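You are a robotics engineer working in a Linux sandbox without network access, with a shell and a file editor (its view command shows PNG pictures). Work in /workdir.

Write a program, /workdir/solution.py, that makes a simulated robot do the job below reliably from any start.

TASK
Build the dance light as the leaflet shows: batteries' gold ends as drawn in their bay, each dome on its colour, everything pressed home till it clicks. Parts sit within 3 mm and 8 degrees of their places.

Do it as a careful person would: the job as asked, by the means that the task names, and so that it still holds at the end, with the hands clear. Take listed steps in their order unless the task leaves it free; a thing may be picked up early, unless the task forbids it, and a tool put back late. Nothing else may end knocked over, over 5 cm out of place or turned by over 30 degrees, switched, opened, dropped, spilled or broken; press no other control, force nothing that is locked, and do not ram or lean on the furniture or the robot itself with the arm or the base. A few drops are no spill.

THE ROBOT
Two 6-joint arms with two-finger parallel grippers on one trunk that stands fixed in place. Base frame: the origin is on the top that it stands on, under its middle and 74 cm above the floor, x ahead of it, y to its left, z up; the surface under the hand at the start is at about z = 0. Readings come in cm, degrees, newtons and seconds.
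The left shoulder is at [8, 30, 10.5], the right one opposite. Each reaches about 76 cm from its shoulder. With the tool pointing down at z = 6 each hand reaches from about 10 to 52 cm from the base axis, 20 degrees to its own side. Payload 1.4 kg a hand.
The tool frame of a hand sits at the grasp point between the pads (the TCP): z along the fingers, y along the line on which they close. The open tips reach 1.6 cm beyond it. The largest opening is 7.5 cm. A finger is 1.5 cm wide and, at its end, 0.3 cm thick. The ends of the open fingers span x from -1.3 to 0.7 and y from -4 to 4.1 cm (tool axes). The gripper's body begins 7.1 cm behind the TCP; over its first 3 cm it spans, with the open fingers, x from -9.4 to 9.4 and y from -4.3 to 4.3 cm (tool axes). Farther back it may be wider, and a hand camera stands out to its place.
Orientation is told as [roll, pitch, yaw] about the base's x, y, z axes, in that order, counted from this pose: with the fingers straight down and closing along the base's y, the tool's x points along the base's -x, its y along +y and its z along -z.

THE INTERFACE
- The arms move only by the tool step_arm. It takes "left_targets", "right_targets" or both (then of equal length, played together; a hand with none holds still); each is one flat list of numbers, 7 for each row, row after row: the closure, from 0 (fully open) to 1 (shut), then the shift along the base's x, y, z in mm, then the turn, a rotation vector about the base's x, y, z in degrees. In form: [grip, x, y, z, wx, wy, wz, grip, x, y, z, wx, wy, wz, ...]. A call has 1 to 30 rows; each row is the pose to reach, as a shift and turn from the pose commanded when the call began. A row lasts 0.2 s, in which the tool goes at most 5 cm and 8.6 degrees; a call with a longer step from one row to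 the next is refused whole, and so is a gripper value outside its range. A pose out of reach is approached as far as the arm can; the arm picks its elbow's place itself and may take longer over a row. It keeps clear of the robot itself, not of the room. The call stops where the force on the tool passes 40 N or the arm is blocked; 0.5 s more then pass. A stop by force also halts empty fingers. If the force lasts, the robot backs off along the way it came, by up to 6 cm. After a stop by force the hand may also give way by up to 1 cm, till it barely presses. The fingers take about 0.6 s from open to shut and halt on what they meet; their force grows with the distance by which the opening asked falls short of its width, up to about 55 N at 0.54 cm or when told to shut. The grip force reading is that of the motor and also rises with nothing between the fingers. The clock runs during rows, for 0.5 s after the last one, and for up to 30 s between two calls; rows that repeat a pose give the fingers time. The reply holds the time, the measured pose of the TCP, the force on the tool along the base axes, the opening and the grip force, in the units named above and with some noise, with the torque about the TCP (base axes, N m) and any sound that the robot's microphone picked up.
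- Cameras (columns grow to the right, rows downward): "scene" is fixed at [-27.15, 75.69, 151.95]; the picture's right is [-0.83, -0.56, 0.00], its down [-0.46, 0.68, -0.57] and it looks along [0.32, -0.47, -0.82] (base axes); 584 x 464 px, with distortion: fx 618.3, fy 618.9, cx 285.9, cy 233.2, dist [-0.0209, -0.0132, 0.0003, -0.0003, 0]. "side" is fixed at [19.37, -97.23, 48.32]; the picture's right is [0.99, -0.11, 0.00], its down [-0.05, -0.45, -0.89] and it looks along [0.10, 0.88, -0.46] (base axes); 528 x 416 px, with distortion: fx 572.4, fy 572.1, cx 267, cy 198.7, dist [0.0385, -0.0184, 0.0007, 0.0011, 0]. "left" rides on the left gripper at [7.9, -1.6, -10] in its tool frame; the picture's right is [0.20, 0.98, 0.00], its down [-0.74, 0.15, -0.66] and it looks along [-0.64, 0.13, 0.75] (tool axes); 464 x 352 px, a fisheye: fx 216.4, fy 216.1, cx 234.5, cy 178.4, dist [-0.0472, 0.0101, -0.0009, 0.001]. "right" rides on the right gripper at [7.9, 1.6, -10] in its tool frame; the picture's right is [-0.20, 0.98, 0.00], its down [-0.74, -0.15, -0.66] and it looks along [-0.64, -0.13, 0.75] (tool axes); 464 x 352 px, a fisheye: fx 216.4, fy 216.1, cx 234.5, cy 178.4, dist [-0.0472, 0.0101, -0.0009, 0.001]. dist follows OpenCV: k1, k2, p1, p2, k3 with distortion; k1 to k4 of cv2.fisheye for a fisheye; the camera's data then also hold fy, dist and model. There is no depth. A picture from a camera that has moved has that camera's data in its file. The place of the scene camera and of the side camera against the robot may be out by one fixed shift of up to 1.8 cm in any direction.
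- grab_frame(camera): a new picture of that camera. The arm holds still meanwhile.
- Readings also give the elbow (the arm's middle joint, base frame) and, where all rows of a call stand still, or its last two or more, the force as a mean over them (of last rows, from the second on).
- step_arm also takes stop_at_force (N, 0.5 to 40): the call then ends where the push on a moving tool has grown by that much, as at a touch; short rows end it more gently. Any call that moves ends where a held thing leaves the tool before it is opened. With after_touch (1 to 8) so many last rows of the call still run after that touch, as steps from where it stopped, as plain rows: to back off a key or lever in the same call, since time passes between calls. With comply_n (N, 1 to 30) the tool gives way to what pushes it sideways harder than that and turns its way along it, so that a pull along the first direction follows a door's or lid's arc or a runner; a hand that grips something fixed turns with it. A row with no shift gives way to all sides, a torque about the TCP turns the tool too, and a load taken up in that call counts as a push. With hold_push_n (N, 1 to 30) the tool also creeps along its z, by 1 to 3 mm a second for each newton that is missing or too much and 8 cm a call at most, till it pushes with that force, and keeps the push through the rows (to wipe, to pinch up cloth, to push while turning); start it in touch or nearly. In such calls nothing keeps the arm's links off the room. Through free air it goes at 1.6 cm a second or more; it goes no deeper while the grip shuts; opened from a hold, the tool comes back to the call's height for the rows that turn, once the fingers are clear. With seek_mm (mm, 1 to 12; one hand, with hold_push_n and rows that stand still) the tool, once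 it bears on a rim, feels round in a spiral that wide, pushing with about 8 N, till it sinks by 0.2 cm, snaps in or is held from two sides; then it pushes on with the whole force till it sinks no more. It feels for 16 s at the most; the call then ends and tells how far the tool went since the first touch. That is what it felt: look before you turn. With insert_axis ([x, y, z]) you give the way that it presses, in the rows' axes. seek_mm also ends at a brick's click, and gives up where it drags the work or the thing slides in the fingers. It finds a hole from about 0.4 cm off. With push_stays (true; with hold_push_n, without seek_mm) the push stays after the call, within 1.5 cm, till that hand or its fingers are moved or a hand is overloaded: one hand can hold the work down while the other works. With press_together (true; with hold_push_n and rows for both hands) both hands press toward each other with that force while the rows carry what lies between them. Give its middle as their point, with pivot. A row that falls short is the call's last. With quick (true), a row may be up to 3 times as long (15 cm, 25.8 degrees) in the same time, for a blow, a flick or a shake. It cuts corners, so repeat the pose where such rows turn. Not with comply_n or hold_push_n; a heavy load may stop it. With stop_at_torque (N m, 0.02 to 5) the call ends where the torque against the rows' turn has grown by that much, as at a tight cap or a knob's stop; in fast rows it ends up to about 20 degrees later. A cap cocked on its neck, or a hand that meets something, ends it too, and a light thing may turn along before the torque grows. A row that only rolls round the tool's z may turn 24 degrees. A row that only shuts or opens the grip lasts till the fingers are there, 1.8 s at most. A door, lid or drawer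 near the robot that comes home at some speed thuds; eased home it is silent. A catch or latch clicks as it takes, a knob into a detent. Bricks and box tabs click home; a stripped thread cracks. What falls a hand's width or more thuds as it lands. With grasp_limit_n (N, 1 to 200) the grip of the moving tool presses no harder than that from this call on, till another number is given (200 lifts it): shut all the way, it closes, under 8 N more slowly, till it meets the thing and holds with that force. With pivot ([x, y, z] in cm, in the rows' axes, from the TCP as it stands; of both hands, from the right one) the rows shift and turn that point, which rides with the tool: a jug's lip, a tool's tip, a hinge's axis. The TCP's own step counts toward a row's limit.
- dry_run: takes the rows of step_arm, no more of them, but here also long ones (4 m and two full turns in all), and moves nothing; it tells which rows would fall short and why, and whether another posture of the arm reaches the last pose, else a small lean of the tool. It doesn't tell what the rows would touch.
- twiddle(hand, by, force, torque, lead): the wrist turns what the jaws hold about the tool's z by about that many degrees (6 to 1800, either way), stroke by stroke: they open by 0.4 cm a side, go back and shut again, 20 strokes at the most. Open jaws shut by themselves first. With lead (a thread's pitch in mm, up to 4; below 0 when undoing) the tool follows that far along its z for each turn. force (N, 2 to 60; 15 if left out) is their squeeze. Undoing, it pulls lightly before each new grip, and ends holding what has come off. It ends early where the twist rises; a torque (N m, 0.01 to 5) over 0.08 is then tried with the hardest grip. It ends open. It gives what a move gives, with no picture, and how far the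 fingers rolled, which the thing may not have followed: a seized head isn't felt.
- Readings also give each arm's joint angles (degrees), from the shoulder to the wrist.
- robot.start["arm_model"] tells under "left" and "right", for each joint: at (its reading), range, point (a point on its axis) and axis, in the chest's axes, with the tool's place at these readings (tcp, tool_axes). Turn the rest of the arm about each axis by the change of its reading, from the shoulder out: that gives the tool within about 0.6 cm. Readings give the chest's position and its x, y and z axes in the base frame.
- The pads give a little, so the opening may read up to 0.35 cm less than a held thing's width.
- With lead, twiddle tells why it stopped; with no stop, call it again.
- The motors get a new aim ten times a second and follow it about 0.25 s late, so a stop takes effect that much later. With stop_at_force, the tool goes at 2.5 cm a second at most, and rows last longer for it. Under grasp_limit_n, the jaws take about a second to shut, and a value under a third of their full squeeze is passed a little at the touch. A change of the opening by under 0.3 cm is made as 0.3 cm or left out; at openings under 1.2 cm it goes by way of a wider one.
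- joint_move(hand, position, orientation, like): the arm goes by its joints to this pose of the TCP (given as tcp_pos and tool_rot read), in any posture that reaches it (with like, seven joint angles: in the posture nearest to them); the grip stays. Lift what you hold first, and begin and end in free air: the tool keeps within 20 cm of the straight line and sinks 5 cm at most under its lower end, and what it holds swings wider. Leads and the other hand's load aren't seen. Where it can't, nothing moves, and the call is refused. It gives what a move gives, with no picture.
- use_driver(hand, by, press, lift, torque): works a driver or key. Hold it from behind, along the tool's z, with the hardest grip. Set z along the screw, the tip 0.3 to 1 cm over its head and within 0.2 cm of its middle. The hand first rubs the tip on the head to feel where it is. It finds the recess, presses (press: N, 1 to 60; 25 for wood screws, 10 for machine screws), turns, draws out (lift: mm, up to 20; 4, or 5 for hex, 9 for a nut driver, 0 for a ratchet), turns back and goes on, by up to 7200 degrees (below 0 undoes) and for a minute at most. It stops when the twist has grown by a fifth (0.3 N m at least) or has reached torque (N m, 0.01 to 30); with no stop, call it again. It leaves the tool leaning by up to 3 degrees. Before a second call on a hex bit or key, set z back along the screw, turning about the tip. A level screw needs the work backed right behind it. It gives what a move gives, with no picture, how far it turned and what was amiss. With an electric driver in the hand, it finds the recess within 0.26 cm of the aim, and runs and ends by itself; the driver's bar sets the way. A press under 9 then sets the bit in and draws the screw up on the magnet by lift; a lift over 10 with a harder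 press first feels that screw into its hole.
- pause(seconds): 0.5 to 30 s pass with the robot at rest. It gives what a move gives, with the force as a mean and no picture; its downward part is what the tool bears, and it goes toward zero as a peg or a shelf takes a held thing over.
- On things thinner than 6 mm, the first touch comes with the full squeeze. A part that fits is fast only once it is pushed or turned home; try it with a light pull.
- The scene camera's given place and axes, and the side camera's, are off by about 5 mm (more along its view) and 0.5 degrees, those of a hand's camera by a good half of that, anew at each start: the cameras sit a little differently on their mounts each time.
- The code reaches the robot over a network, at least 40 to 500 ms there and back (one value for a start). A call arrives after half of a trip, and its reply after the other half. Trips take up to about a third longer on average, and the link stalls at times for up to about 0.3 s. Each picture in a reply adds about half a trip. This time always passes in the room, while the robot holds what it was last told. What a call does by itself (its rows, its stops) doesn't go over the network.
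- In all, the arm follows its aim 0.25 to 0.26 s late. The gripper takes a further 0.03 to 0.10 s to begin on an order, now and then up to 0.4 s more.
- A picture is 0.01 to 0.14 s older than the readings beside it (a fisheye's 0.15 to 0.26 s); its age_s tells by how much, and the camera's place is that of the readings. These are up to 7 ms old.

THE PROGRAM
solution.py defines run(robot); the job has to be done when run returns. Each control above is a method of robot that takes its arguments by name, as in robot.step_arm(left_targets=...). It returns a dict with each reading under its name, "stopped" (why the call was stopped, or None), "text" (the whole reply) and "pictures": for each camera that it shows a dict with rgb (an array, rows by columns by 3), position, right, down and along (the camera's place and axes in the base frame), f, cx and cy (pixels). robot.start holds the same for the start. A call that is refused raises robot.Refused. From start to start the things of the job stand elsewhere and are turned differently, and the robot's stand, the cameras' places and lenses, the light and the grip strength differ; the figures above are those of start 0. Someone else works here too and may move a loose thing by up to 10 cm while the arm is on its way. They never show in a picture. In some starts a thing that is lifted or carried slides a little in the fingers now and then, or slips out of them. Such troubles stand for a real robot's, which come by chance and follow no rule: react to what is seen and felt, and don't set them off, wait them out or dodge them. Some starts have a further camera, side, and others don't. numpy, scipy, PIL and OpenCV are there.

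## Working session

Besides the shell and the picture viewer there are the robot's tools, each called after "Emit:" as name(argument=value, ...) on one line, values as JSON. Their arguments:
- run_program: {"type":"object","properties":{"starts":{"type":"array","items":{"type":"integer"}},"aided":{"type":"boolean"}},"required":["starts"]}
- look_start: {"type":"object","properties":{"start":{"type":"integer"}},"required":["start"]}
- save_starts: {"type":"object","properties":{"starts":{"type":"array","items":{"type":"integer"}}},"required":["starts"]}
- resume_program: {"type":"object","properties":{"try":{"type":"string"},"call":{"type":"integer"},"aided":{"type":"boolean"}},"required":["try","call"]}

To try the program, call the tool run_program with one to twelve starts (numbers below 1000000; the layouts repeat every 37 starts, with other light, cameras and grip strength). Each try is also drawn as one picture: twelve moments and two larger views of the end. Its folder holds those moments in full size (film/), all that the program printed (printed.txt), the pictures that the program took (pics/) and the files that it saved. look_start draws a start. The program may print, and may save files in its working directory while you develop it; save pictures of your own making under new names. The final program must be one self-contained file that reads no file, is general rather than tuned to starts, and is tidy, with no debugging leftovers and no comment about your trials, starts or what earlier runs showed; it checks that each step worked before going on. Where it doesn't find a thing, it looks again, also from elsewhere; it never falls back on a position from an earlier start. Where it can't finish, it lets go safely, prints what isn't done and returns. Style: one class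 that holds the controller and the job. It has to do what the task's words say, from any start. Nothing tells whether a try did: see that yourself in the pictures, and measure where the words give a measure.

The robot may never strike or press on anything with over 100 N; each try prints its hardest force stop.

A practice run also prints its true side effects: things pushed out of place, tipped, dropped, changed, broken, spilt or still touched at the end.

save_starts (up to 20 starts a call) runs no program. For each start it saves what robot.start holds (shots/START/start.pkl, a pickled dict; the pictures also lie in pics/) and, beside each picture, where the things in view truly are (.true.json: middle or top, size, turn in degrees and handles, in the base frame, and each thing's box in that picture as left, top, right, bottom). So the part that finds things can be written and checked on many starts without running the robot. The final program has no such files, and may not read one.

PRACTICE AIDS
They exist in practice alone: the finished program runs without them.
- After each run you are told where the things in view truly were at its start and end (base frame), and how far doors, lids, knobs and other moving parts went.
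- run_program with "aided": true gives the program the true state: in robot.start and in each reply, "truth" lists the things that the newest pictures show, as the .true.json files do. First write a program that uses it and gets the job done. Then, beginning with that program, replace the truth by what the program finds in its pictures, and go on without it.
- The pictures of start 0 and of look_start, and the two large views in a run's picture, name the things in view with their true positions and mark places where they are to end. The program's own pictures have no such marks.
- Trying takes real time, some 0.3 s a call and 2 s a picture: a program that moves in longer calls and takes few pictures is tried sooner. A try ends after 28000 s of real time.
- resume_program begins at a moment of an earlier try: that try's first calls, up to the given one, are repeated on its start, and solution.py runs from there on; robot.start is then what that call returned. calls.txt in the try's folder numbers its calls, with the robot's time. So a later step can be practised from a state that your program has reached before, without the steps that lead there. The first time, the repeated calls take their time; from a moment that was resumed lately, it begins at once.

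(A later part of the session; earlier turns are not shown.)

View /workdir/v/a.png

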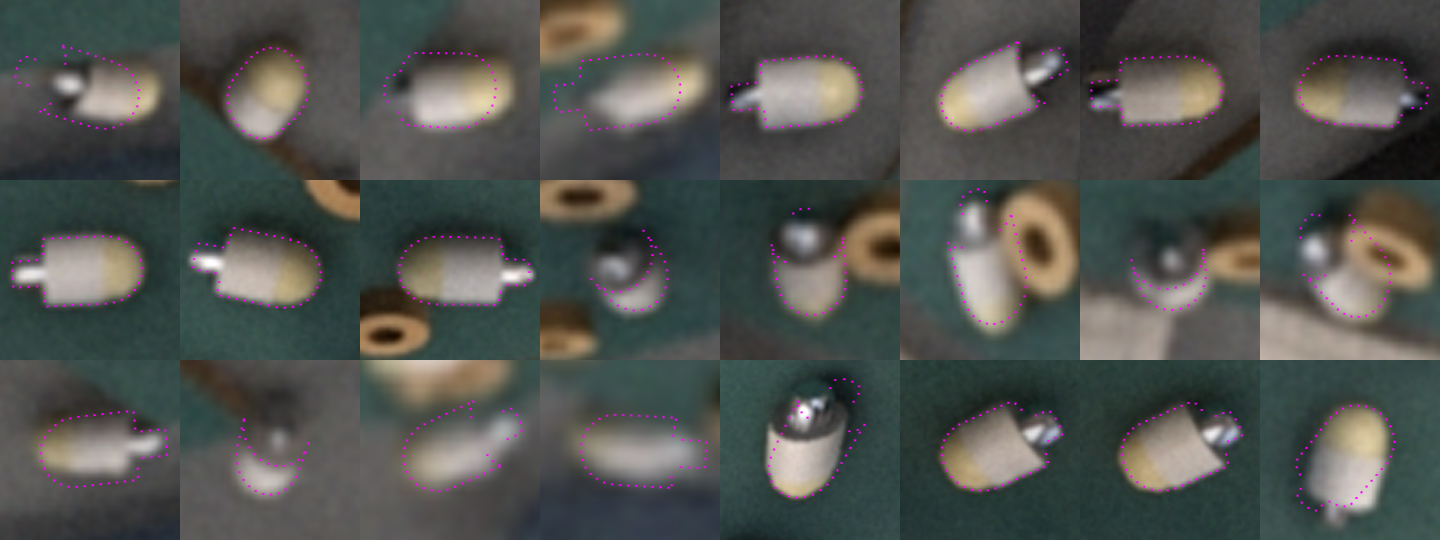

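```bash
cd /workdir; ls; wc -l src/*.py dev.py
```

```text
__pycache__
build.py
cal1.pkl
cal1.py
cal2.py
cal3.py
cal4.py
cal5.py
core.py
dev.py
geo1.py
geo2.py
geo3.py
kin.py
kin2.py
pics
runs
shots
solution.py
src
start0
t1.py
t2.py
t3.py
t4.py
t5.py
t6.py
t7.py
t8.py
v
vis0.py
vz.py
xlib.py
  223 src/a_geometry.py
  155 src/b_shapes.py
  173 src/c_kitvision.py
  150 src/d_partvision.py
  272 src/k_control.py
   35 src/m_plan.py
  106 dev.py
 1114 total
```

```bash
cd /workdir; cat src/a_geometry.py src/b_shapes.py
```

```text
"""Builds the dance light: batteries, cover, bulbs, domes, knob, spindle and mirror ball.

Lengths are in cm, angles in degrees, poses are 4 x 4 matrices in the robot's base frame.
The pose of a part has its z along the part's axis, pointing up once the part is built in.
"""
from functools import lru_cache
from types import SimpleNamespace as Record

import cv2
import numpy as np
from scipy.ndimage import gaussian_filter1d
from scipy.optimize import least_squares
from scipy.spatial.transform import Rotation

# ---------------------------------------------------------------- poses

X, Y, Z = np.eye(3)


def turn(axis, degrees):
    """Poses turned about the x (0), y (1) or z (2) axis."""
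    angle = np.radians(degrees)
    pose = np.zeros(np.shape(angle) + (4, 4))
    i, j = (axis + 1) % 3, (axis + 2) % 3
    pose[..., axis, axis] = pose[..., 3, 3] = 1
    pose[..., i, i] = pose[..., j, j] = np.cos(angle)
    pose[..., j, i] = np.sin(angle)
    pose[..., i, j] = -np.sin(angle)
    return pose


def shift(*vector):
    """Poses shifted by an array of vectors, or by x, y and z."""
    vector = np.asarray(vector[0], float) if len(vector) == 1 else np.stack(np.broadcast_arrays(*vector), -1)
    pose = np.tile(np.eye(4), vector.shape[:-1] + (1, 1))
    pose[..., :3, 3] = vector
    return pose


def twist(six):
    """The pose given by a shift and a rotation vector."""
    pose = shift(six[:3])
    pose[:3, :3] = cv2.Rodrigues(np.radians(np.asarray(six[3:6], float)))[0]
    return pose


def untwist(pose):
    """Shift and rotation vector of poses."""
    return np.concatenate([pose[..., :3, 3], Rotation.from_matrix(pose[..., :3, :3]).as_rotvec(degrees=True)], -1)


def invert(pose):
    result = np.zeros_like(pose)
    result[..., :3, :3] = np.swapaxes(pose[..., :3, :3], -1, -2)
    result[..., :3, 3] = -np.einsum('...ji,...j->...i', pose[..., :3, :3], pose[..., :3, 3])
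    result[..., 3, 3] = 1
    return result


def apply(pose, points):
    """Points (n x 3) carried by a pose, or by each of several poses."""
    points = np.asarray(points, float)
    if pose.ndim == 2:
        return points @ pose[:3, :3].T + pose[:3, 3]
    return points @ np.swapaxes(pose[..., :3, :3], -1, -2) + pose[..., None, :3, 3]


def unit(vector):
    return vector / (np.linalg.norm(vector, axis=-1, keepdims=True) + 1e-12)


def norm(vector):
    return np.linalg.norm(vector, axis=-1)


def angle_between(a, b):
    return np.degrees(np.arccos(np.clip((unit(a) * unit(b)).sum(-1), -1, 1)))


def heading(vector):
    return np.degrees(np.arctan2(vector[..., 1], vector[..., 0]))


def wrap(degrees):
    return (degrees + 180) % 360 - 180


def frame(origin, z, near_x=None):
    """The pose at origin with the given z axis, its x axis as near to near_x as may be."""
    z = unit(np.asarray(z, float))
    if near_x is None:
        near_x = X if abs(z[2]) > 0.7 else Z
    y = unit(np.cross(z, near_x))
    pose = shift(origin)
    pose[:3, :3] = np.c_[np.cross(y, z), y, z]
    return pose


def between(start, end, shares):
    """Poses on the straight way from start to end."""
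    shares = np.asarray(shares, float)[:, None]
    poses = shift(start[:3, 3] + shares * (end[:3, 3] - start[:3, 3]))
    spin = Rotation.from_matrix(end[:3, :3] @ start[:3, :3].T).as_rotvec()
    poses[:, :3, :3] = Rotation.from_rotvec(shares * spin).as_matrix() @ start[:3, :3]
    return poses


def combinations(*values):
    return [grid.ravel() for grid in np.meshgrid(*values, indexing='ij')]


def circle(radius, height, count):
    angle = np.linspace(0, 2 * np.pi, count, endpoint=False)
    return np.c_[radius * np.cos(angle), radius * np.sin(angle), np.full(count, height)]


# ---------------------------------------------------------------- the arms

LIMITS = np.array([[-148, 173], [-88, 118], [2, 175], [-88, 88], [2, 178], [-118, 118]], float)
UPPER_ARM, FOREARM, WRIST, TCP = 26.4, (24.5, 6.0), 7.4, (4.4, 16.63)
FRICTION = np.array([0.22, 0.55, 0.6, 0.5, 0.42, 0.4])  # how far a joint trails its command
BACKLASH = np.array([0.15, 0.035, 0.0, 0.0, 0.06, 0.04])  # how far a link trails its motor
LINK_MASSES = (1.5, 1.0, 0.45, 0.35, 0.7)
PARKED = np.array([-15, -15, 70, 70, 90, 0], float)
DOWN = np.diag([-1.0, 1, -1, 1])


def links(side, q):
    """The frames of the six joints and of the tool; side is 1 for the left arm and -1 for the right."""
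    q = np.asarray(q, float)
    frames = [shift(6, 30 * side, 10.5) @ turn(2, -side * q[..., 0])]
    for step in (shift(2, 0, 0) @ turn(1, q[..., 1]),
                 shift(0, 0, UPPER_ARM) @ turn(1, q[..., 2] - 90),
                 shift(FOREARM[0], 0, FOREARM[1]) @ turn(1, q[..., 3]),
                 shift(WRIST, 0, 0) @ turn(2, side * (q[..., 4] - 90)),
                 turn(0, -side * q[..., 5]),
                 shift(TCP[1], 0, -TCP[0]) @ turn(1, 90)):
        frames.append(frames[-1] @ step)
    return frames


def joint_axes(side, frames):
    """Points on the joints' axes and their directions."""
    columns = ((2, -side), (1, 1), (1, 1), (1, 1), (2, side), (0, -side))
    return (np.stack([f[..., :3, 3] for f in frames[:6]], -2),
            np.stack([sign * f[..., :3, k] for f, (k, sign) in zip(frames, columns)], -2))


def solve_joints(side, tool):
    """Joint angles that bring the tool to the given poses; nan where the arm is too short."""
    wrist = (tool @ [-TCP[0], 0, -TCP[1], 1])[..., :3] - [6, 30 * side, 10.5]
    azimuth = heading(wrist)
    hand = turn(2, -azimuth) @ tool @ turn(1, -90)
    pitch = np.arctan2(-hand[..., 2, 0], hand[..., 0, 0])
    out = np.hypot(wrist[..., 0], wrist[..., 1]) - 2 - WRIST * np.cos(pitch)
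    up = wrist[..., 2] + WRIST * np.sin(pitch)
    a, b, d = UPPER_ARM, np.hypot(*FOREARM), np.hypot(out, up)
    with np.errstate(invalid='ignore'):
        shoulder = np.degrees(np.arctan2(out, up) - np.arccos((a * a + d * d - b * b) / (2 * a * d)))
        elbow = 180 + np.degrees(np.arctan2(FOREARM[1], FOREARM[0]) - np.arccos((a * a + b * b - d * d) / (2 * a * b)))
    return np.stack([-side * azimuth, shoulder, elbow, wrap(np.degrees(pitch) - shoulder - elbow + 90),
                     90 + side * np.degrees(np.arcsin(np.clip(hand[..., 1, 0], -1, 1))),
                     -side * np.degrees(np.arctan2(-hand[..., 1, 2], hand[..., 1, 1]))], -1)


def droop(side, q):
    """How far the arm's own weight turns each link beyond its motor."""
    frames = links(side, q)
    points, axes = joint_axes(side, frames)
    centres = [(points[..., k, :] + points[..., k + 1, :]) / 2 for k in (1, 2, 3)]
    centres += [points[..., 4, :], (frames[6] @ [-TCP[0], 0, -10, 1])[..., :3]]
    torque = np.zeros(np.shape(q))
    for k, (centre, mass) in enumerate(zip(centres, LINK_MASSES)):
        moment = (np.cross((centre[..., None, :] - points) / 100, -9.81 * mass * Z) * axes).sum(-1)
        torque[..., :k + 2] += moment[..., :k + 2]
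    return 0.07 * torque + np.array([0, 0, 0, 0.12, 0.15, 0]) * np.tanh(torque / 0.1)


def joint_margin(q):
    """How far postures are from the joints' ends and from the stretched elbow; -99 if out of reach."""
    low, high = LIMITS.T + [[0, 0, 18, 0, 12, 0], [0, 0, -3, 0, -12, 0]]
    return np.nan_to_num(np.minimum(q - low, high - q).min(-1), nan=-99)


# ---------------------------------------------------------------- cameras

def project(view, points):
    """Pixels of points given in the base frame."""
    local = (np.asarray(points) - view.pose[:3, 3]) @ view.pose[:3, :3]
    radius = np.hypot(local[..., 0], local[..., 1]) + 1e-12
    angle = np.arctan2(radius, local[..., 2])
    scale = angle * np.polyval(view.lens, angle * angle) / radius
    return local[..., :2] * scale[..., None] * view.focal + view.centre


def rays(view, pixels):
    """Unit rays of pixels, in the base frame."""
    plane = (np.asarray(pixels, float) - view.centre) / view.focal
    radius = norm(plane) + 1e-12
    angle = radius
    for _ in range(6):
        angle = radius / np.polyval(view.lens, angle * angle)
    local = np.concatenate([plane * (np.sin(angle) / radius)[..., None], np.cos(angle)[..., None]], -1)
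    return local @ view.pose[:3, :3].T


def on_level(view, pixels, height):
    """Where the pixels' rays meet a level plane."""
    ray = rays(view, pixels)
    return view.pose[:3, 3] + ray * ((height - view.pose[2, 3]) / np.minimum(ray[..., 2], -1e-3))[..., None]


def sample(image, pixels):
    """The image's values at pixels that need not be whole."""
    pixels = np.asarray(pixels, np.float32)
    grid = pixels.reshape(-1, pixels.shape[-2] if pixels.ndim > 2 else 1, 2)
    values = cv2.remap(image, grid, None, cv2.INTER_LINEAR, borderMode=cv2.BORDER_CONSTANT)
    return values.reshape(pixels.shape[:-1] + image.shape[2:])


def moved(view, pose):
    """The same picture with its camera put at another pose."""
    return Record(**{**vars(view), 'pose': pose})
# ---------------------------------------------------------------- shapes

def box(pose, half, corner=0.0):
    """A solid block; with rounded upright corners it can be a cylinder."""
    return Record(pose=pose, half=np.asarray(half, float), corner=corner)


def cylinder(pose, radius, bottom, top):
    return box(pose @ shift(0, 0, (bottom + top) / 2), (radius, radius, (top - bottom) / 2), radius)


def distance(solid, points):
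    """How far points lie outside a solid."""
    local = np.abs((points - solid.pose[:3, 3]) @ solid.pose[:3, :3]) - solid.half
    x, y, z = local[..., 0] + solid.corner, local[..., 1] + solid.corner, local[..., 2]
    flat = np.hypot(np.maximum(x, 0), np.maximum(y, 0)) + np.minimum(np.maximum(x, y), 0) - solid.corner
    return np.hypot(np.maximum(flat, 0), np.maximum(z, 0)) + np.minimum(np.maximum(flat, z), 0)


def clearance(points, radii, solids, enough=3.0):
    """For each body, made of balls (bodies x balls x 3), the gap to the table and the solids."""
    gap = np.minimum((points[..., 2] - radii).min(-1), enough)
    flat, sizes = points.reshape(-1, 3), np.broadcast_to(radii, points.shape[:-1]).ravel()
    low, high = flat.T - sizes - enough, flat.T + sizes + enough
    for solid in solids:
        reach = np.abs(solid.pose[:3, :3]) @ solid.half
        near = np.arange(len(flat))
        for k in (2, 1, 0):
            near = near[(low[k, near] < solid.pose[k, 3] + reach[k]) & (high[k, near] > solid.pose[k, 3] - reach[k])]
        np.minimum.at(gap, near // points.shape[-2], distance(solid, flat[near]) - sizes[near])
    return gap


def hidden(view, points, solids, margin=0.12):
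    """Which points have a solid between them and the camera."""
    ray = unit(view.pose[:3, 3] - points)
    steps = points[:, None] + ray[:, None] * np.r_[0.3:3:0.3, 3:12:0.6][:, None]
    result = np.zeros(len(points), bool)
    for solid in solids:
        result |= distance(solid, steps).min(1) < margin
    return result


# The outline of a finger in the tool's axes: z, its two edges in x, and its thickness.
FINGER = np.array([[1.6, -0.45, 0.45, 0.3], [0.0, -1.4, 0.65, 0.7], [-2.2, -3.1, 0.75, 1.25], [-4.3, -5.0, 0.8, 2.0],
                   [-5.8, -7.4, 0.8, 2.7], [-7.0, -9.6, 0.8, 3.3]])
FINGER_TIP, OPENING = 1.6, 7.5


def finger_points(width, sign):
    points = []
    for z in (1.6, 1.1, 0.5, -0.2, -1.0, -2.0, -3.1, -4.3, -5.7, -7.0):
        low, high, thickness = (np.interp(-z, -FINGER[:, 0], FINGER[:, k]) for k in (1, 2, 3))
        for x in np.linspace(low, high, 2 + int((high - low) / 1.8)):
            points += [(x, sign * width / 2, z), (x, sign * (width / 2 + thickness), z)]
    return np.array(points)


def hand_balls(side, width):
    """The gripper and its camera as balls (x, y, z, radius) in the tool's axes."""
    fingers = np.vstack([finger_points(width, 1), finger_points(width, -1)])
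    rack = [(x, y, -8.7, 1.6) for x in (-8.2, -5.5, -2.8, -0.3) for y in (-3.1, 0, 3.1)]
    motor = [(-TCP[0], 0, z, 3.1) for z in (-12, -15, -18, -21)]
    camera = [(8.4, -1.7 * side, -10.5, 2.1), (5, -1.0 * side, -11.7, 1.2), (2, -0.5 * side, -11.7, 1.2)]
    return np.vstack([np.c_[fingers, np.zeros(len(fingers))], rack, motor, camera])


def arm_balls(side, q):
    """The forearm and the wrist as balls: their middles for each posture, and their radii."""
    frames = links(side, q)
    forearm = apply(frames[2], [(x, 0, FOREARM[1]) for x in (4, 9, 14, 19, FOREARM[0])])
    wrist = apply(frames[4], [(0, 0, 0), (0, 0, 3.5), (0, 0, 7)])
    return np.concatenate([forearm, wrist], -2), np.full(8, 3.5)


# ---------------------------------------------------------------- the kit

HUES = {'red': (345, 8), 'orange': (12, 32), 'yellow': (38, 62), 'green': (105, 152), 'blue': (205, 240),
        'purple': (262, 300)}
TOP, HUB, DISC_RADIUS = 4.0, np.array([2.8, 0, 4.0]), 1.9
SOCKETS = HUB + circle(5.2, 0, 6)
SHAFT, BAY = np.array([10.3, -5.6, TOP]), np.array([-8.2, 0, 0.8])
MAT = 0.8


def kit_solids(kit):
    """The bare base, with its open bay."""
    walls = [((3.35, 0), (8.65, 7.5)), ((-11.55, 0), (0.45, 7.5)), ((-8.2, 6.45), (3, 1.05)), ((-8.2, -6.45), (3, 1.05))]
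    solids = [box(kit @ shift(*middle, TOP / 2), (*half, TOP / 2)) for middle, half in walls]
    solids += [cylinder(kit @ shift(socket), 1.08, 0, 0.6) for socket in SOCKETS]
    return solids + [cylinder(kit @ shift(HUB), 1.15, 0, 1.2), cylinder(kit @ shift(SHAFT), 0.3, 0, 1.0)]


def arc(radius, middle, tall, first, last, count):
    angle = np.radians(np.linspace(first, last, count))
    return list(zip(radius * np.cos(angle), middle + tall * np.sin(angle)))


# Each kind of part: the profiles (radius, height) of its convex pieces, the cylinders that enclose it (radius, bottom,
# top), the height of its middle, its width between the fingers, the heights at which it may be held, and how far the
# hand may lean from its axis.
KINDS = {
    'battery': Record(pieces=[[(1.3, -2.5), (1.3, 2.5)]], blocks=[(1.3, -2.5, 2.5)],
                      middle=0.0, width=2.6, holds=(0,), leans=(60, 120)),
    'cover': Record(middle=0.3, width=1.0, holds=(1.1,), leans=(0, 35)),
    'bulb': Record(pieces=[[(0.7, 0)] + arc(0.7, 1.2, 0.7, 0, 90, 6), [(0.27, -0.6), (0.27, 0)]],
                   blocks=[(0.3, -0.6, 0), (0.7, 0, 1.8)], middle=0.9, width=1.4, holds=(0.8,), leans=(0, 110)),
    'dome': Record(pieces=[[(1.4, 0)] + arc(1.4, 2.1, 1.3, 0, 90, 7)], blocks=[(1.4, 0, 2.7), (1.05, 2.7, 3.4)],
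                   middle=1.6, width=2.8, holds=(1.6,), leans=(0, 110)),
    'knob': Record(pieces=[[(1.0, 0), (1.0, 1.8)]], blocks=[(1.0, 0, 1.8)],
                   middle=0.9, width=2.0, holds=(1.1,), leans=(0, 110)),
    'spindle': Record(pieces=[[(0.6, 0.15), (0.6, 5.1)], [(0.9, 0), (0.9, 0.15)], [(0.38, 5.1), (0.38, 6.35)],
                              [(0.35, -1.0), (0.35, 0)]], blocks=[(0.9, 0, 0.2), (0.6, -1.0, 6.35)],
                      middle=2.6, width=1.2, holds=(3.0, 4.0), leans=(0, 110)),
    'ball': Record(pieces=[arc(3.75, 0, 3.75, -90, 90, 15), [(1.0, 3.6), (1.0, 5.7)], [(0.8, -4.1), (0.8, -3.6)]],
                   blocks=[(3.75, -1.4, 1.4), (3.2, -2.6, 2.6), (2.3, -3.3, 3.3), (1.0, -4.1, 5.7)],
                   middle=0.0, width=2.0, holds=(4.9,), leans=(0, 105)),
}
PLATE, FIN = np.array([3.2, 5.7, 0.15]), np.array([0.5, 1.8, 0.75])


def part_solids(kind, pose):
    if kind == 'cover':
        return [box(pose @ shift(0, 0, PLATE[2]), PLATE), box(pose @ shift(0, 0, 2 * PLATE[2] + FIN[2]), FIN)]
    return [cylinder(pose, *block) for block in KINDS[kind].blocks]


@lru_cache(None)
def pieces(kind, count=28):
    """Points on each convex piece of a part, in its own axes."""
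    if kind == 'cover':
        corners = np.stack(combinations(*[(-1, 1)] * 3), 1)
        return [(corners + Z)[corners[:, 2] > 0] * PLATE, (corners + Z) * FIN + 2 * PLATE * Z]
    return [np.vstack([circle(*point, count) for point in profile]) for profile in KINDS[kind].pieces]


def skin(kind, count):
    """Points all over a part, in its own axes."""
    if kind == 'cover':
        return np.stack(combinations(PLATE[0] * np.linspace(-1, 1, 3), PLATE[1] * np.linspace(-1, 1, 5), [0]), 1)
    return np.vstack(pieces(kind, count))


def grasps(kind):
    """Ways to hold a part: how far the hand leans from its axis, how deep the fingers reach, and the tool's pose."""
    low, high = KINDS[kind].leans
    leans = np.arange(-120, 121, 5 if kind in ('bulb', 'dome') else 10)
    lean, depth, height = combinations(leans[(abs(leans) >= low) & (abs(leans) <= high)], (0.3, 0.45, 0.7), KINDS[kind].holds)
    tools = shift(0, 0, height) @ turn(1, lean) @ DOWN @ shift(0, 0, depth - FINGER_TIP)
    return lean, depth, turn(2, 90) @ tools if kind == 'cover' else tools


def spins(kind, step=10):
    """The turns about its axis that leave a part as it was."""
    return turn(2, np.arange(0, 360, 180 if kind == 'cover' else step))
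```

```bash
cd /workdir; cat src/c_kitvision.py src/d_partvision.py
```

```text
# ---------------------------------------------------------------- seeing the base

def camera_pose(picture):
    pose = shift(picture['position'])
    u, _, v = np.linalg.svd(np.c_[picture['right'], picture['down'], picture['along']])
    pose[:3, :3] = u @ v
    return pose


def make_view(picture):
    """A picture with its lens told as a polynomial in the ray's angle; `free` marks the pixels that show the room."""
    dist, rgb = picture['dist'], np.ascontiguousarray(picture['rgb'])
    free = np.zeros(rgb.shape[:2], np.uint8)
    free[3:-3, 3:-3] = 1
    if picture['model'] == 'fisheye':
        lens = np.r_[dist[::-1], 1]
        rows, columns = np.indices(free.shape)
        free[np.hypot(columns - free.shape[1] / 2, rows - free.shape[0] / 2) > 0.475 * free.shape[1]] = 0
    else:
        angle = np.linspace(0.01, 0.6, 40)
        flat = np.tan(angle)
        lens = np.polyfit(angle ** 2, flat * np.polyval([dist[4], dist[1], dist[0], 1], flat ** 2) / angle, 3)
    return Record(rgb=rgb, free=free, lens=lens, pose=camera_pose(picture),
                  focal=np.array([picture['f'], picture['fy']]), centre=np.array([picture['cx'], picture['cy']]))


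def blank_out(view, points, grow=3):
    """Marks the outline of the points as hidden."""
    hull = cv2.convexHull(np.round(project(view, points)).astype(np.int32))
    cv2.fillConvexPoly(view.free, hull, 0)
    cv2.polylines(view.free, [hull], True, 0, 2 * grow + 1)


def is_free(view, pixels):
    return sample(view.free, pixels) > 0


def colour_masks(view):
    """The pixels that have each of the six colours."""
    hsv = cv2.cvtColor(cv2.GaussianBlur(view.rgb, (0, 0), 0.8).astype(np.float32) / 255, cv2.COLOR_RGB2HSV)
    hue, saturation, value = np.moveaxis(hsv, -1, 0)
    return {colour: ((hue - low) % 360 < (high - low) % 360) & (value > 0.2) & (view.free > 0)
            & (saturation > (0.62 if colour == 'orange' else 0.5)) for colour, (low, high) in HUES.items()}


def blobs(view, mask, height):
    """Patches of a mask, each with its place on a level plane and the area that it turns to the camera."""
    found = []
    for contour in cv2.findContours(mask.astype(np.uint8), cv2.RETR_EXTERNAL, cv2.CHAIN_APPROX_NONE)[0]:
        hull = cv2.convexHull(contour)
        moments = cv2.moments(hull)
        if moments['m00'] > 6:
            pixel = np.array([moments['m10'], moments['m01']]) / moments['m00']
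            place = on_level(view, pixel, height)
            scale = view.focal[0] / norm(place - view.pose[:3, 3])
            found.append(Record(pixel=pixel, place=place, area=moments['m00'] / scale ** 2, hull=hull[:, 0]))
    return found


def find_kit(view, domed):
    """The rough pose of the base from the ring of colours, and the pixels of the discs that were matched."""
    spots = [[blob for blob in blobs(view, mask, TOP + 1.4 * (colour in domed)) if 2 < blob.area < 22]
             for colour, mask in colour_masks(view).items()]
    best = (3.0, None, None)
    for i, j in zip(*np.triu_indices(6, 1)):
        for a in spots[i]:
            for b in spots[j]:
                span, ideal = b.place - a.place, SOCKETS[j] - SOCKETS[i]
                scale = norm(span) / norm(ideal)
                if not 0.75 < scale < 1.3:
                    continue
                spin = turn(2, heading(span) - heading(ideal))
                places = a.place + scale * apply(spin, SOCKETS - SOCKETS[i])
                matches, score = {}, 0
                for k, candidates in enumerate(spots):
                    misses = [norm((blob.place - places[k])[:2]) for blob in candidates]
                    if misses and min(misses) < 1.5:
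                        matches[k] = candidates[int(np.argmin(misses))].pixel
                        score += 1 - 0.3 * min(misses)
                if score > best[0]:
                    best = (score, shift(*places.mean(0)[:2], 0) @ spin @ shift(-HUB[0], 0, 0), matches)
    return best[1:]


def find_edges(image, pixels, normals, reach):
    """Where along each normal the image falls most steeply, and how steeply."""
    steps = np.arange(-reach - 1, reach + 1.01, 0.25)
    profile = sample(image, pixels[:, None] + steps[:, None] * normals[:, None])
    fall = -4 * gaussian_filter1d(profile, 3, axis=1, order=1, mode='nearest')
    peak = fall[:, 4:-4].argmax(1) + 4
    before, top, after = (fall[np.arange(len(peak)), peak + k] for k in (-1, 0, 1))
    return steps[peak] + 0.25 * np.clip((before - after) / (2 * (before - 2 * top + after) - 1e-9), -1, 1), top


def about_hub(six):
    return shift(HUB) @ twist(six) @ shift(-HUB)


def align_to_spots(view, kit, matches, domed):
    """The camera's pose in the base's own axes that puts the matched colours where they are seen."""
    start = invert(kit) @ view.pose
    points = np.array([SOCKETS[k] + 1.4 * Z * (list(HUES)[k] in domed) for k in matches])
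    pixels = np.array(list(matches.values()))

    def misfit(six):
        return np.r_[(project(moved(view, about_hub(six) @ start), points) - pixels).ravel() / 1.5, six[:3], six[3:] / 3]
    return about_hub(least_squares(misfit, np.zeros(6), loss='soft_l1').x) @ start


def fit_discs(view, camera, solids):
    """Refines the camera's pose in the base's own axes on the rims of the coloured discs.

    Gives the pose and its covariance, or None where too little of the rims is found.
    """
    outward = np.tile(circle(1, 0, 48), (6, 1))
    points = np.repeat(SOCKETS, 48, 0) + DISC_RADIUS * outward
    seen = ~hidden(moved(view, camera), points, solids) & is_free(view, project(moved(view, camera), points))
    points, outward = points[seen], outward[seen]
    if len(points) < 40:
        return None
    rgb = view.rgb.astype(np.float32)
    chroma = rgb.max(2) - rgb.min(2)
    for reach in (6, 3, 2):
        here = moved(view, camera)
        pixels = project(here, points)
        tangent = project(here, points + 0.01 * np.cross(Z, outward)) - pixels
        normals = unit(tangent[:, ::-1] * [1, -1])
        across = 100 * ((project(here, points + 0.01 * outward) - pixels) * normals).sum(1)
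        normals *= np.sign(across)[:, None]
        offsets, strength = find_edges(chroma, pixels, normals, reach)
        good = (strength > 8) & (np.abs(across) > 3)
        edges = (pixels + offsets[:, None] * normals)[good]

        def misfit(x):
            rims = project(moved(view, about_hub(x) @ camera), points[good])
            return np.r_[(((rims - edges) * normals[good]).sum(1) + x[6]) / 0.2, x[:3], x[3:6] / 3, x[6]]
        fit = least_squares(misfit, np.zeros(7), loss='cauchy')
        camera = about_hub(fit.x) @ camera
    fitting = (np.abs(fit.fun[:-7]) < 3).sum()
    if fitting < max(35, 0.55 * (np.abs(across) > 3).sum()):
        return None
    return camera, 4 * np.linalg.inv(fit.jac.T @ fit.jac)[:6, :6]


# ---------------------------------------------------------------- where the hands truly are

# What is unknown about an arm: the zeros of its joints, the place and tilt of its foot, and its camera's seat.
ARM_SPREAD = np.r_[1, 1, 1, 2.5, 2.5, 2.5, 0.7, 0.7, 0.7, 0.7, 0.7, 0.3, 0.3, 0.3, 0.3, 0.3, 0.3]
ARM_NOISE = np.array([0.04, 0.04, 0.04, 0.12, 0.12, 0.12])


def foot(side, errors):
    return shift(6, 30 * side, 0) @ twist(np.r_[errors[6:11], 0]) @ shift(-6, -30 * side, 0)


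def true_tool(side, errors, q):
    """Where the tool is at given joint readings."""
    return foot(side, errors) @ links(side, q + errors[:6] + droop(side, q))[6]


def readings_for(side, errors, tool):
    """The joint readings at which the tool is truly at the given poses."""
    q = solve_joints(side, invert(foot(side, errors)) @ tool) - errors[:6]
    return q - droop(side, q)


def kit_pose(three):
    return shift(three[0], three[1], 0) @ turn(2, three[2]) @ shift(-HUB[0], 0, 0)


def jacobian(function, x, step=1e-3):
    value = function(x)
    return np.stack([(function(x + step * e) - value) / step for e in np.eye(len(x))], 1)
# ---------------------------------------------------------------- seeing the parts

TINTS = np.array([[0.58, 1.0, 0.6], [0.58, -1.0, 0.6], [0.58, 0, -1.2]], np.float32)


def edge_field(view):
    """For each pixel the doubled direction of its edge, as a vector that grows to length one with the contrast."""
    if not hasattr(view, 'edges'):
        tints = cv2.GaussianBlur(view.rgb.astype(np.float32), (0, 0), 1.0) @ TINTS
        across, down = cv2.Sobel(tints, -1, 1, 0, ksize=1), cv2.Sobel(tints, -1, 0, 1, ksize=1)
        xx, yy, xy = (across * across).sum(2), (down * down).sum(2), (across * down).sum(2)
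        view.grain = np.percentile((xx + yy)[view.free > 0], 35)
        field = np.dstack([xx - yy, 2 * xy]) / (xx + yy + 5 * view.grain + 30)[..., None]
        view.edges = np.round(field * 10000).astype(np.int16)
    return view.edges


def edge_match(view, pixels, normals):
    """From -1 to 1: how well the picture's edges run along an outline."""
    field = sample(edge_field(view), pixels) / 10000
    x, y = normals[..., 0], normals[..., 1]
    return field[..., 0] * (x * x - y * y) + field[..., 1] * 2 * x * y


def outline(view, kind, pose, spacing=0.16):
    """A part's outline in a picture: points in the part's axes, their pixels, and the outward normals there."""
    eye = frame(view.pose[:3, 3], pose[:3, 3] - view.pose[:3, 3])
    to_eye = invert(eye) @ pose
    hulls = []
    for piece in pieces(kind):
        local = apply(to_eye, piece)
        flat = (local[:, :2] / local[:, 2:] * to_eye[2, 3]).astype(np.float32)
        order = cv2.convexHull(flat, returnPoints=False)[:, 0]
        order = np.r_[order, order[0]]
        hulls.append((piece[order], flat[order]))
    points, tangents = [], []
    for index, (corners, flat) in enumerate(hulls):
        run = np.r_[0, np.cumsum(norm(np.diff(flat, axis=0)) + 1e-6)]
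        marks = np.linspace(0, run[-1], int(np.clip(run[-1] / spacing, 8, 110)), endpoint=False) + 0.03
        side = np.minimum(np.searchsorted(run, marks) - 1, len(run) - 2)
        share = ((marks - run[side]) / np.diff(run)[side])[:, None]
        spots, keep = flat[side] + share * np.diff(flat, axis=0)[side], np.ones(len(marks), bool)
        for other, (_, rim) in enumerate(hulls):
            if other != index and kind != 'cover':
                along = unit(np.diff(rim, axis=0))
                away = spots[:, None] - rim[:-1]
                keep &= (away[..., 0] * along[:, 1] - away[..., 1] * along[:, 0]).max(1) > 0.06
        step = np.diff(corners, axis=0)[side]
        points.append((corners[side] + share * step)[keep])
        tangents.append(unit(step)[keep])
    bright = (np.arange(sum(map(len, points))) < len(points[0])) & (kind == 'bulb')
    points, tangents = np.vstack(points), np.vstack(tangents)
    lens = apply(invert(pose), view.pose[:3, 3])
    if kind == 'bulb' and lens[2] < 0:  # its underside is dark metal, so the white ends at the near rim
        mirror = np.eye(3) - 2 * np.outer(*[unit(lens * [1, 1, 0])] * 2)
        under = bright & (points[:, 2] < 1e-6)
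        points[under], tangents[under] = points[under] @ mirror, tangents[under] @ mirror
    pixels = project(view, apply(pose, points))
    normals = unit(project(view, apply(pose, points + 0.01 * tangents)) - pixels)[:, ::-1] * [1, -1]
    seen = is_free(view, pixels)
    return Record(points=points[seen], pixels=pixels[seen], normals=normals[seen], bright=bright[seen],
                  share=seen.mean())


def match(views, kind, pose):
    """How well a part at a pose explains the edges in the pictures."""
    total, weight = 0, 0.05
    for view in views:
        rim = outline(view, kind, pose)
        if len(rim.points):
            fit = edge_match(view, rim.pixels, rim.normals)
            if rim.bright.any():
                inner, outer = (sample(view.rgb, rim.pixels + k * rim.normals).mean(1) + 15 for k in (-1.3, 1.3))
                fit = np.where(rim.bright, np.minimum(fit, np.tanh(4 * np.log(inner / outer))), fit)
            total += rim.share * fit.mean()
            weight += rim.share
    return total / weight


def colour_steps(view, rim, reach):
    """Where across an outline the colour changes most, and by how much against the picture's grain."""
    steps = np.arange(-reach - 1, reach + 1.01, 0.25)
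    line = rim.pixels[:, None] + steps[:, None] * rim.normals[:, None]
    sideways = rim.normals[:, None, ::-1] * [1, -1]
    profile = sum(sample(view.rgb, line + k * sideways).astype(np.float32) for k in (-1, 0, 1)) @ TINTS / 3
    change = gaussian_filter1d(profile, 3, axis=1, order=1, mode='nearest')
    change = 8 * norm(change) * ~(rim.bright[:, None] & (change[..., 0] > 0))
    edge_field(view)
    change /= np.sqrt(view.grain + 6)
    favour = np.log(change + 0.1) - 0.35 * (steps / reach) ** 2
    peaks = (change[:, 4:-4] >= change[:, 3:-5]) & (change[:, 4:-4] >= change[:, 5:-3])
    peak = np.where(peaks, favour[:, 4:-4], -9).argmax(1) + 4
    before, top, after = (change[np.arange(len(peak)), peak + k] for k in (-1, 0, 1))
    offsets = steps[peak] + 0.25 * np.clip((before - after) / (2 * (before - 2 * top + after) - 1e-9), -1, 1)
    return offsets, top * peaks.any(1)


def refine(views, kind, pose, axes, spread, reaches=(0.3, 0.15, 0.1)):
    """Fits a part's outline to the pictures. It may shift and turn along the given axes by about the given spread."""
    change, rest = np.zeros(6), invert(axes) @ pose
    for search in reaches:
        pose = axes @ twist(change) @ rest
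        nudged = np.array([axes @ twist(change + 1e-3 * e) @ rest for e in np.eye(6)])
        normal, right = np.diag(1 / np.square(spread)), -change / np.square(spread)
        for view in views:
            rim = outline(view, kind, pose)
            if len(rim.points) < 6:
                continue
            reach = max(1.5, round(2 * search * view.focal[0] / norm(pose[:3, 3] - view.pose[:3, 3])) / 2)
            offsets, strength = colour_steps(view, rim, reach)
            slope = 1e3 * ((project(view, apply(nudged, rim.points)) - rim.pixels) * rim.normals).sum(-1).T
            slope = np.c_[slope, np.ones(len(slope))]
            weight = np.clip(strength / 3 - 0.6, 0, 1) / 0.6 ** 2
            leeway = np.r_[0.07, 0.07, 0.07, 0.3, 0.3, 0.3, 0.3]
            step = np.zeros(7)
            for _ in range(3):
                trust = weight / (1 + ((offsets - slope @ step) / (0.3 * reach)) ** 2)
                mine, pull = slope.T @ (slope * trust[:, None]), slope.T @ (trust * offsets)
                step = np.linalg.solve(mine + np.diag(1 / np.r_[0.3, 0.3, 0.3, 10, 10, 10, 0.3] ** 2), pull)
            soften = np.linalg.inv(np.eye(7) + mine * leeway ** 2)
            normal, right = normal + (soften @ mine)[:6, :6], right + (soften @ pull)[:6]
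        change = change + np.linalg.solve(normal, right)
    return axes @ twist(change) @ rest


def swatch(views, pose, radius, height):
    """The mean colour of a band round a part."""
    total, weight = np.full(3, 1e-3), 1e-5
    for view in views:
        eye = apply(invert(pose), view.pose[:3, 3])
        angle = np.radians(heading(eye) + np.array([-30, 0, 30]))
        pixels = project(view, apply(pose, np.c_[radius * np.cos(angle), radius * np.sin(angle), np.full(3, height)]))
        shares = is_free(view, pixels) * (1.01 - unit(eye)[2] ** 2)
        total, weight = total + shares @ sample(view.rgb, pixels), weight + shares.sum()
    return total / weight


def warmth(colour):
    return ((colour[0] + colour[1]) / 2 - colour[2]) / (colour.max() + 10)


def looks_right(views, kind, pose):
    """From -1 to 1: whether the cream end of a bulb or the gold end of a battery is where the pose has it."""
    if kind == 'bulb':
        cap, body = swatch(views, pose, 0.6, 1.5), swatch(views, pose, 0.7, 0.5)
        return np.tanh(12 * min(warmth(cap) - warmth(body), 0.25 - warmth(body)))
    if kind == 'battery':
        gold, body = swatch(views, pose, 1.3, 1.7), swatch(views, pose, 1.3, -1.0)
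        return np.tanh(5 * (warmth(gold) - 2 * abs(warmth(body)) - 0.2))
    return 0.0
```

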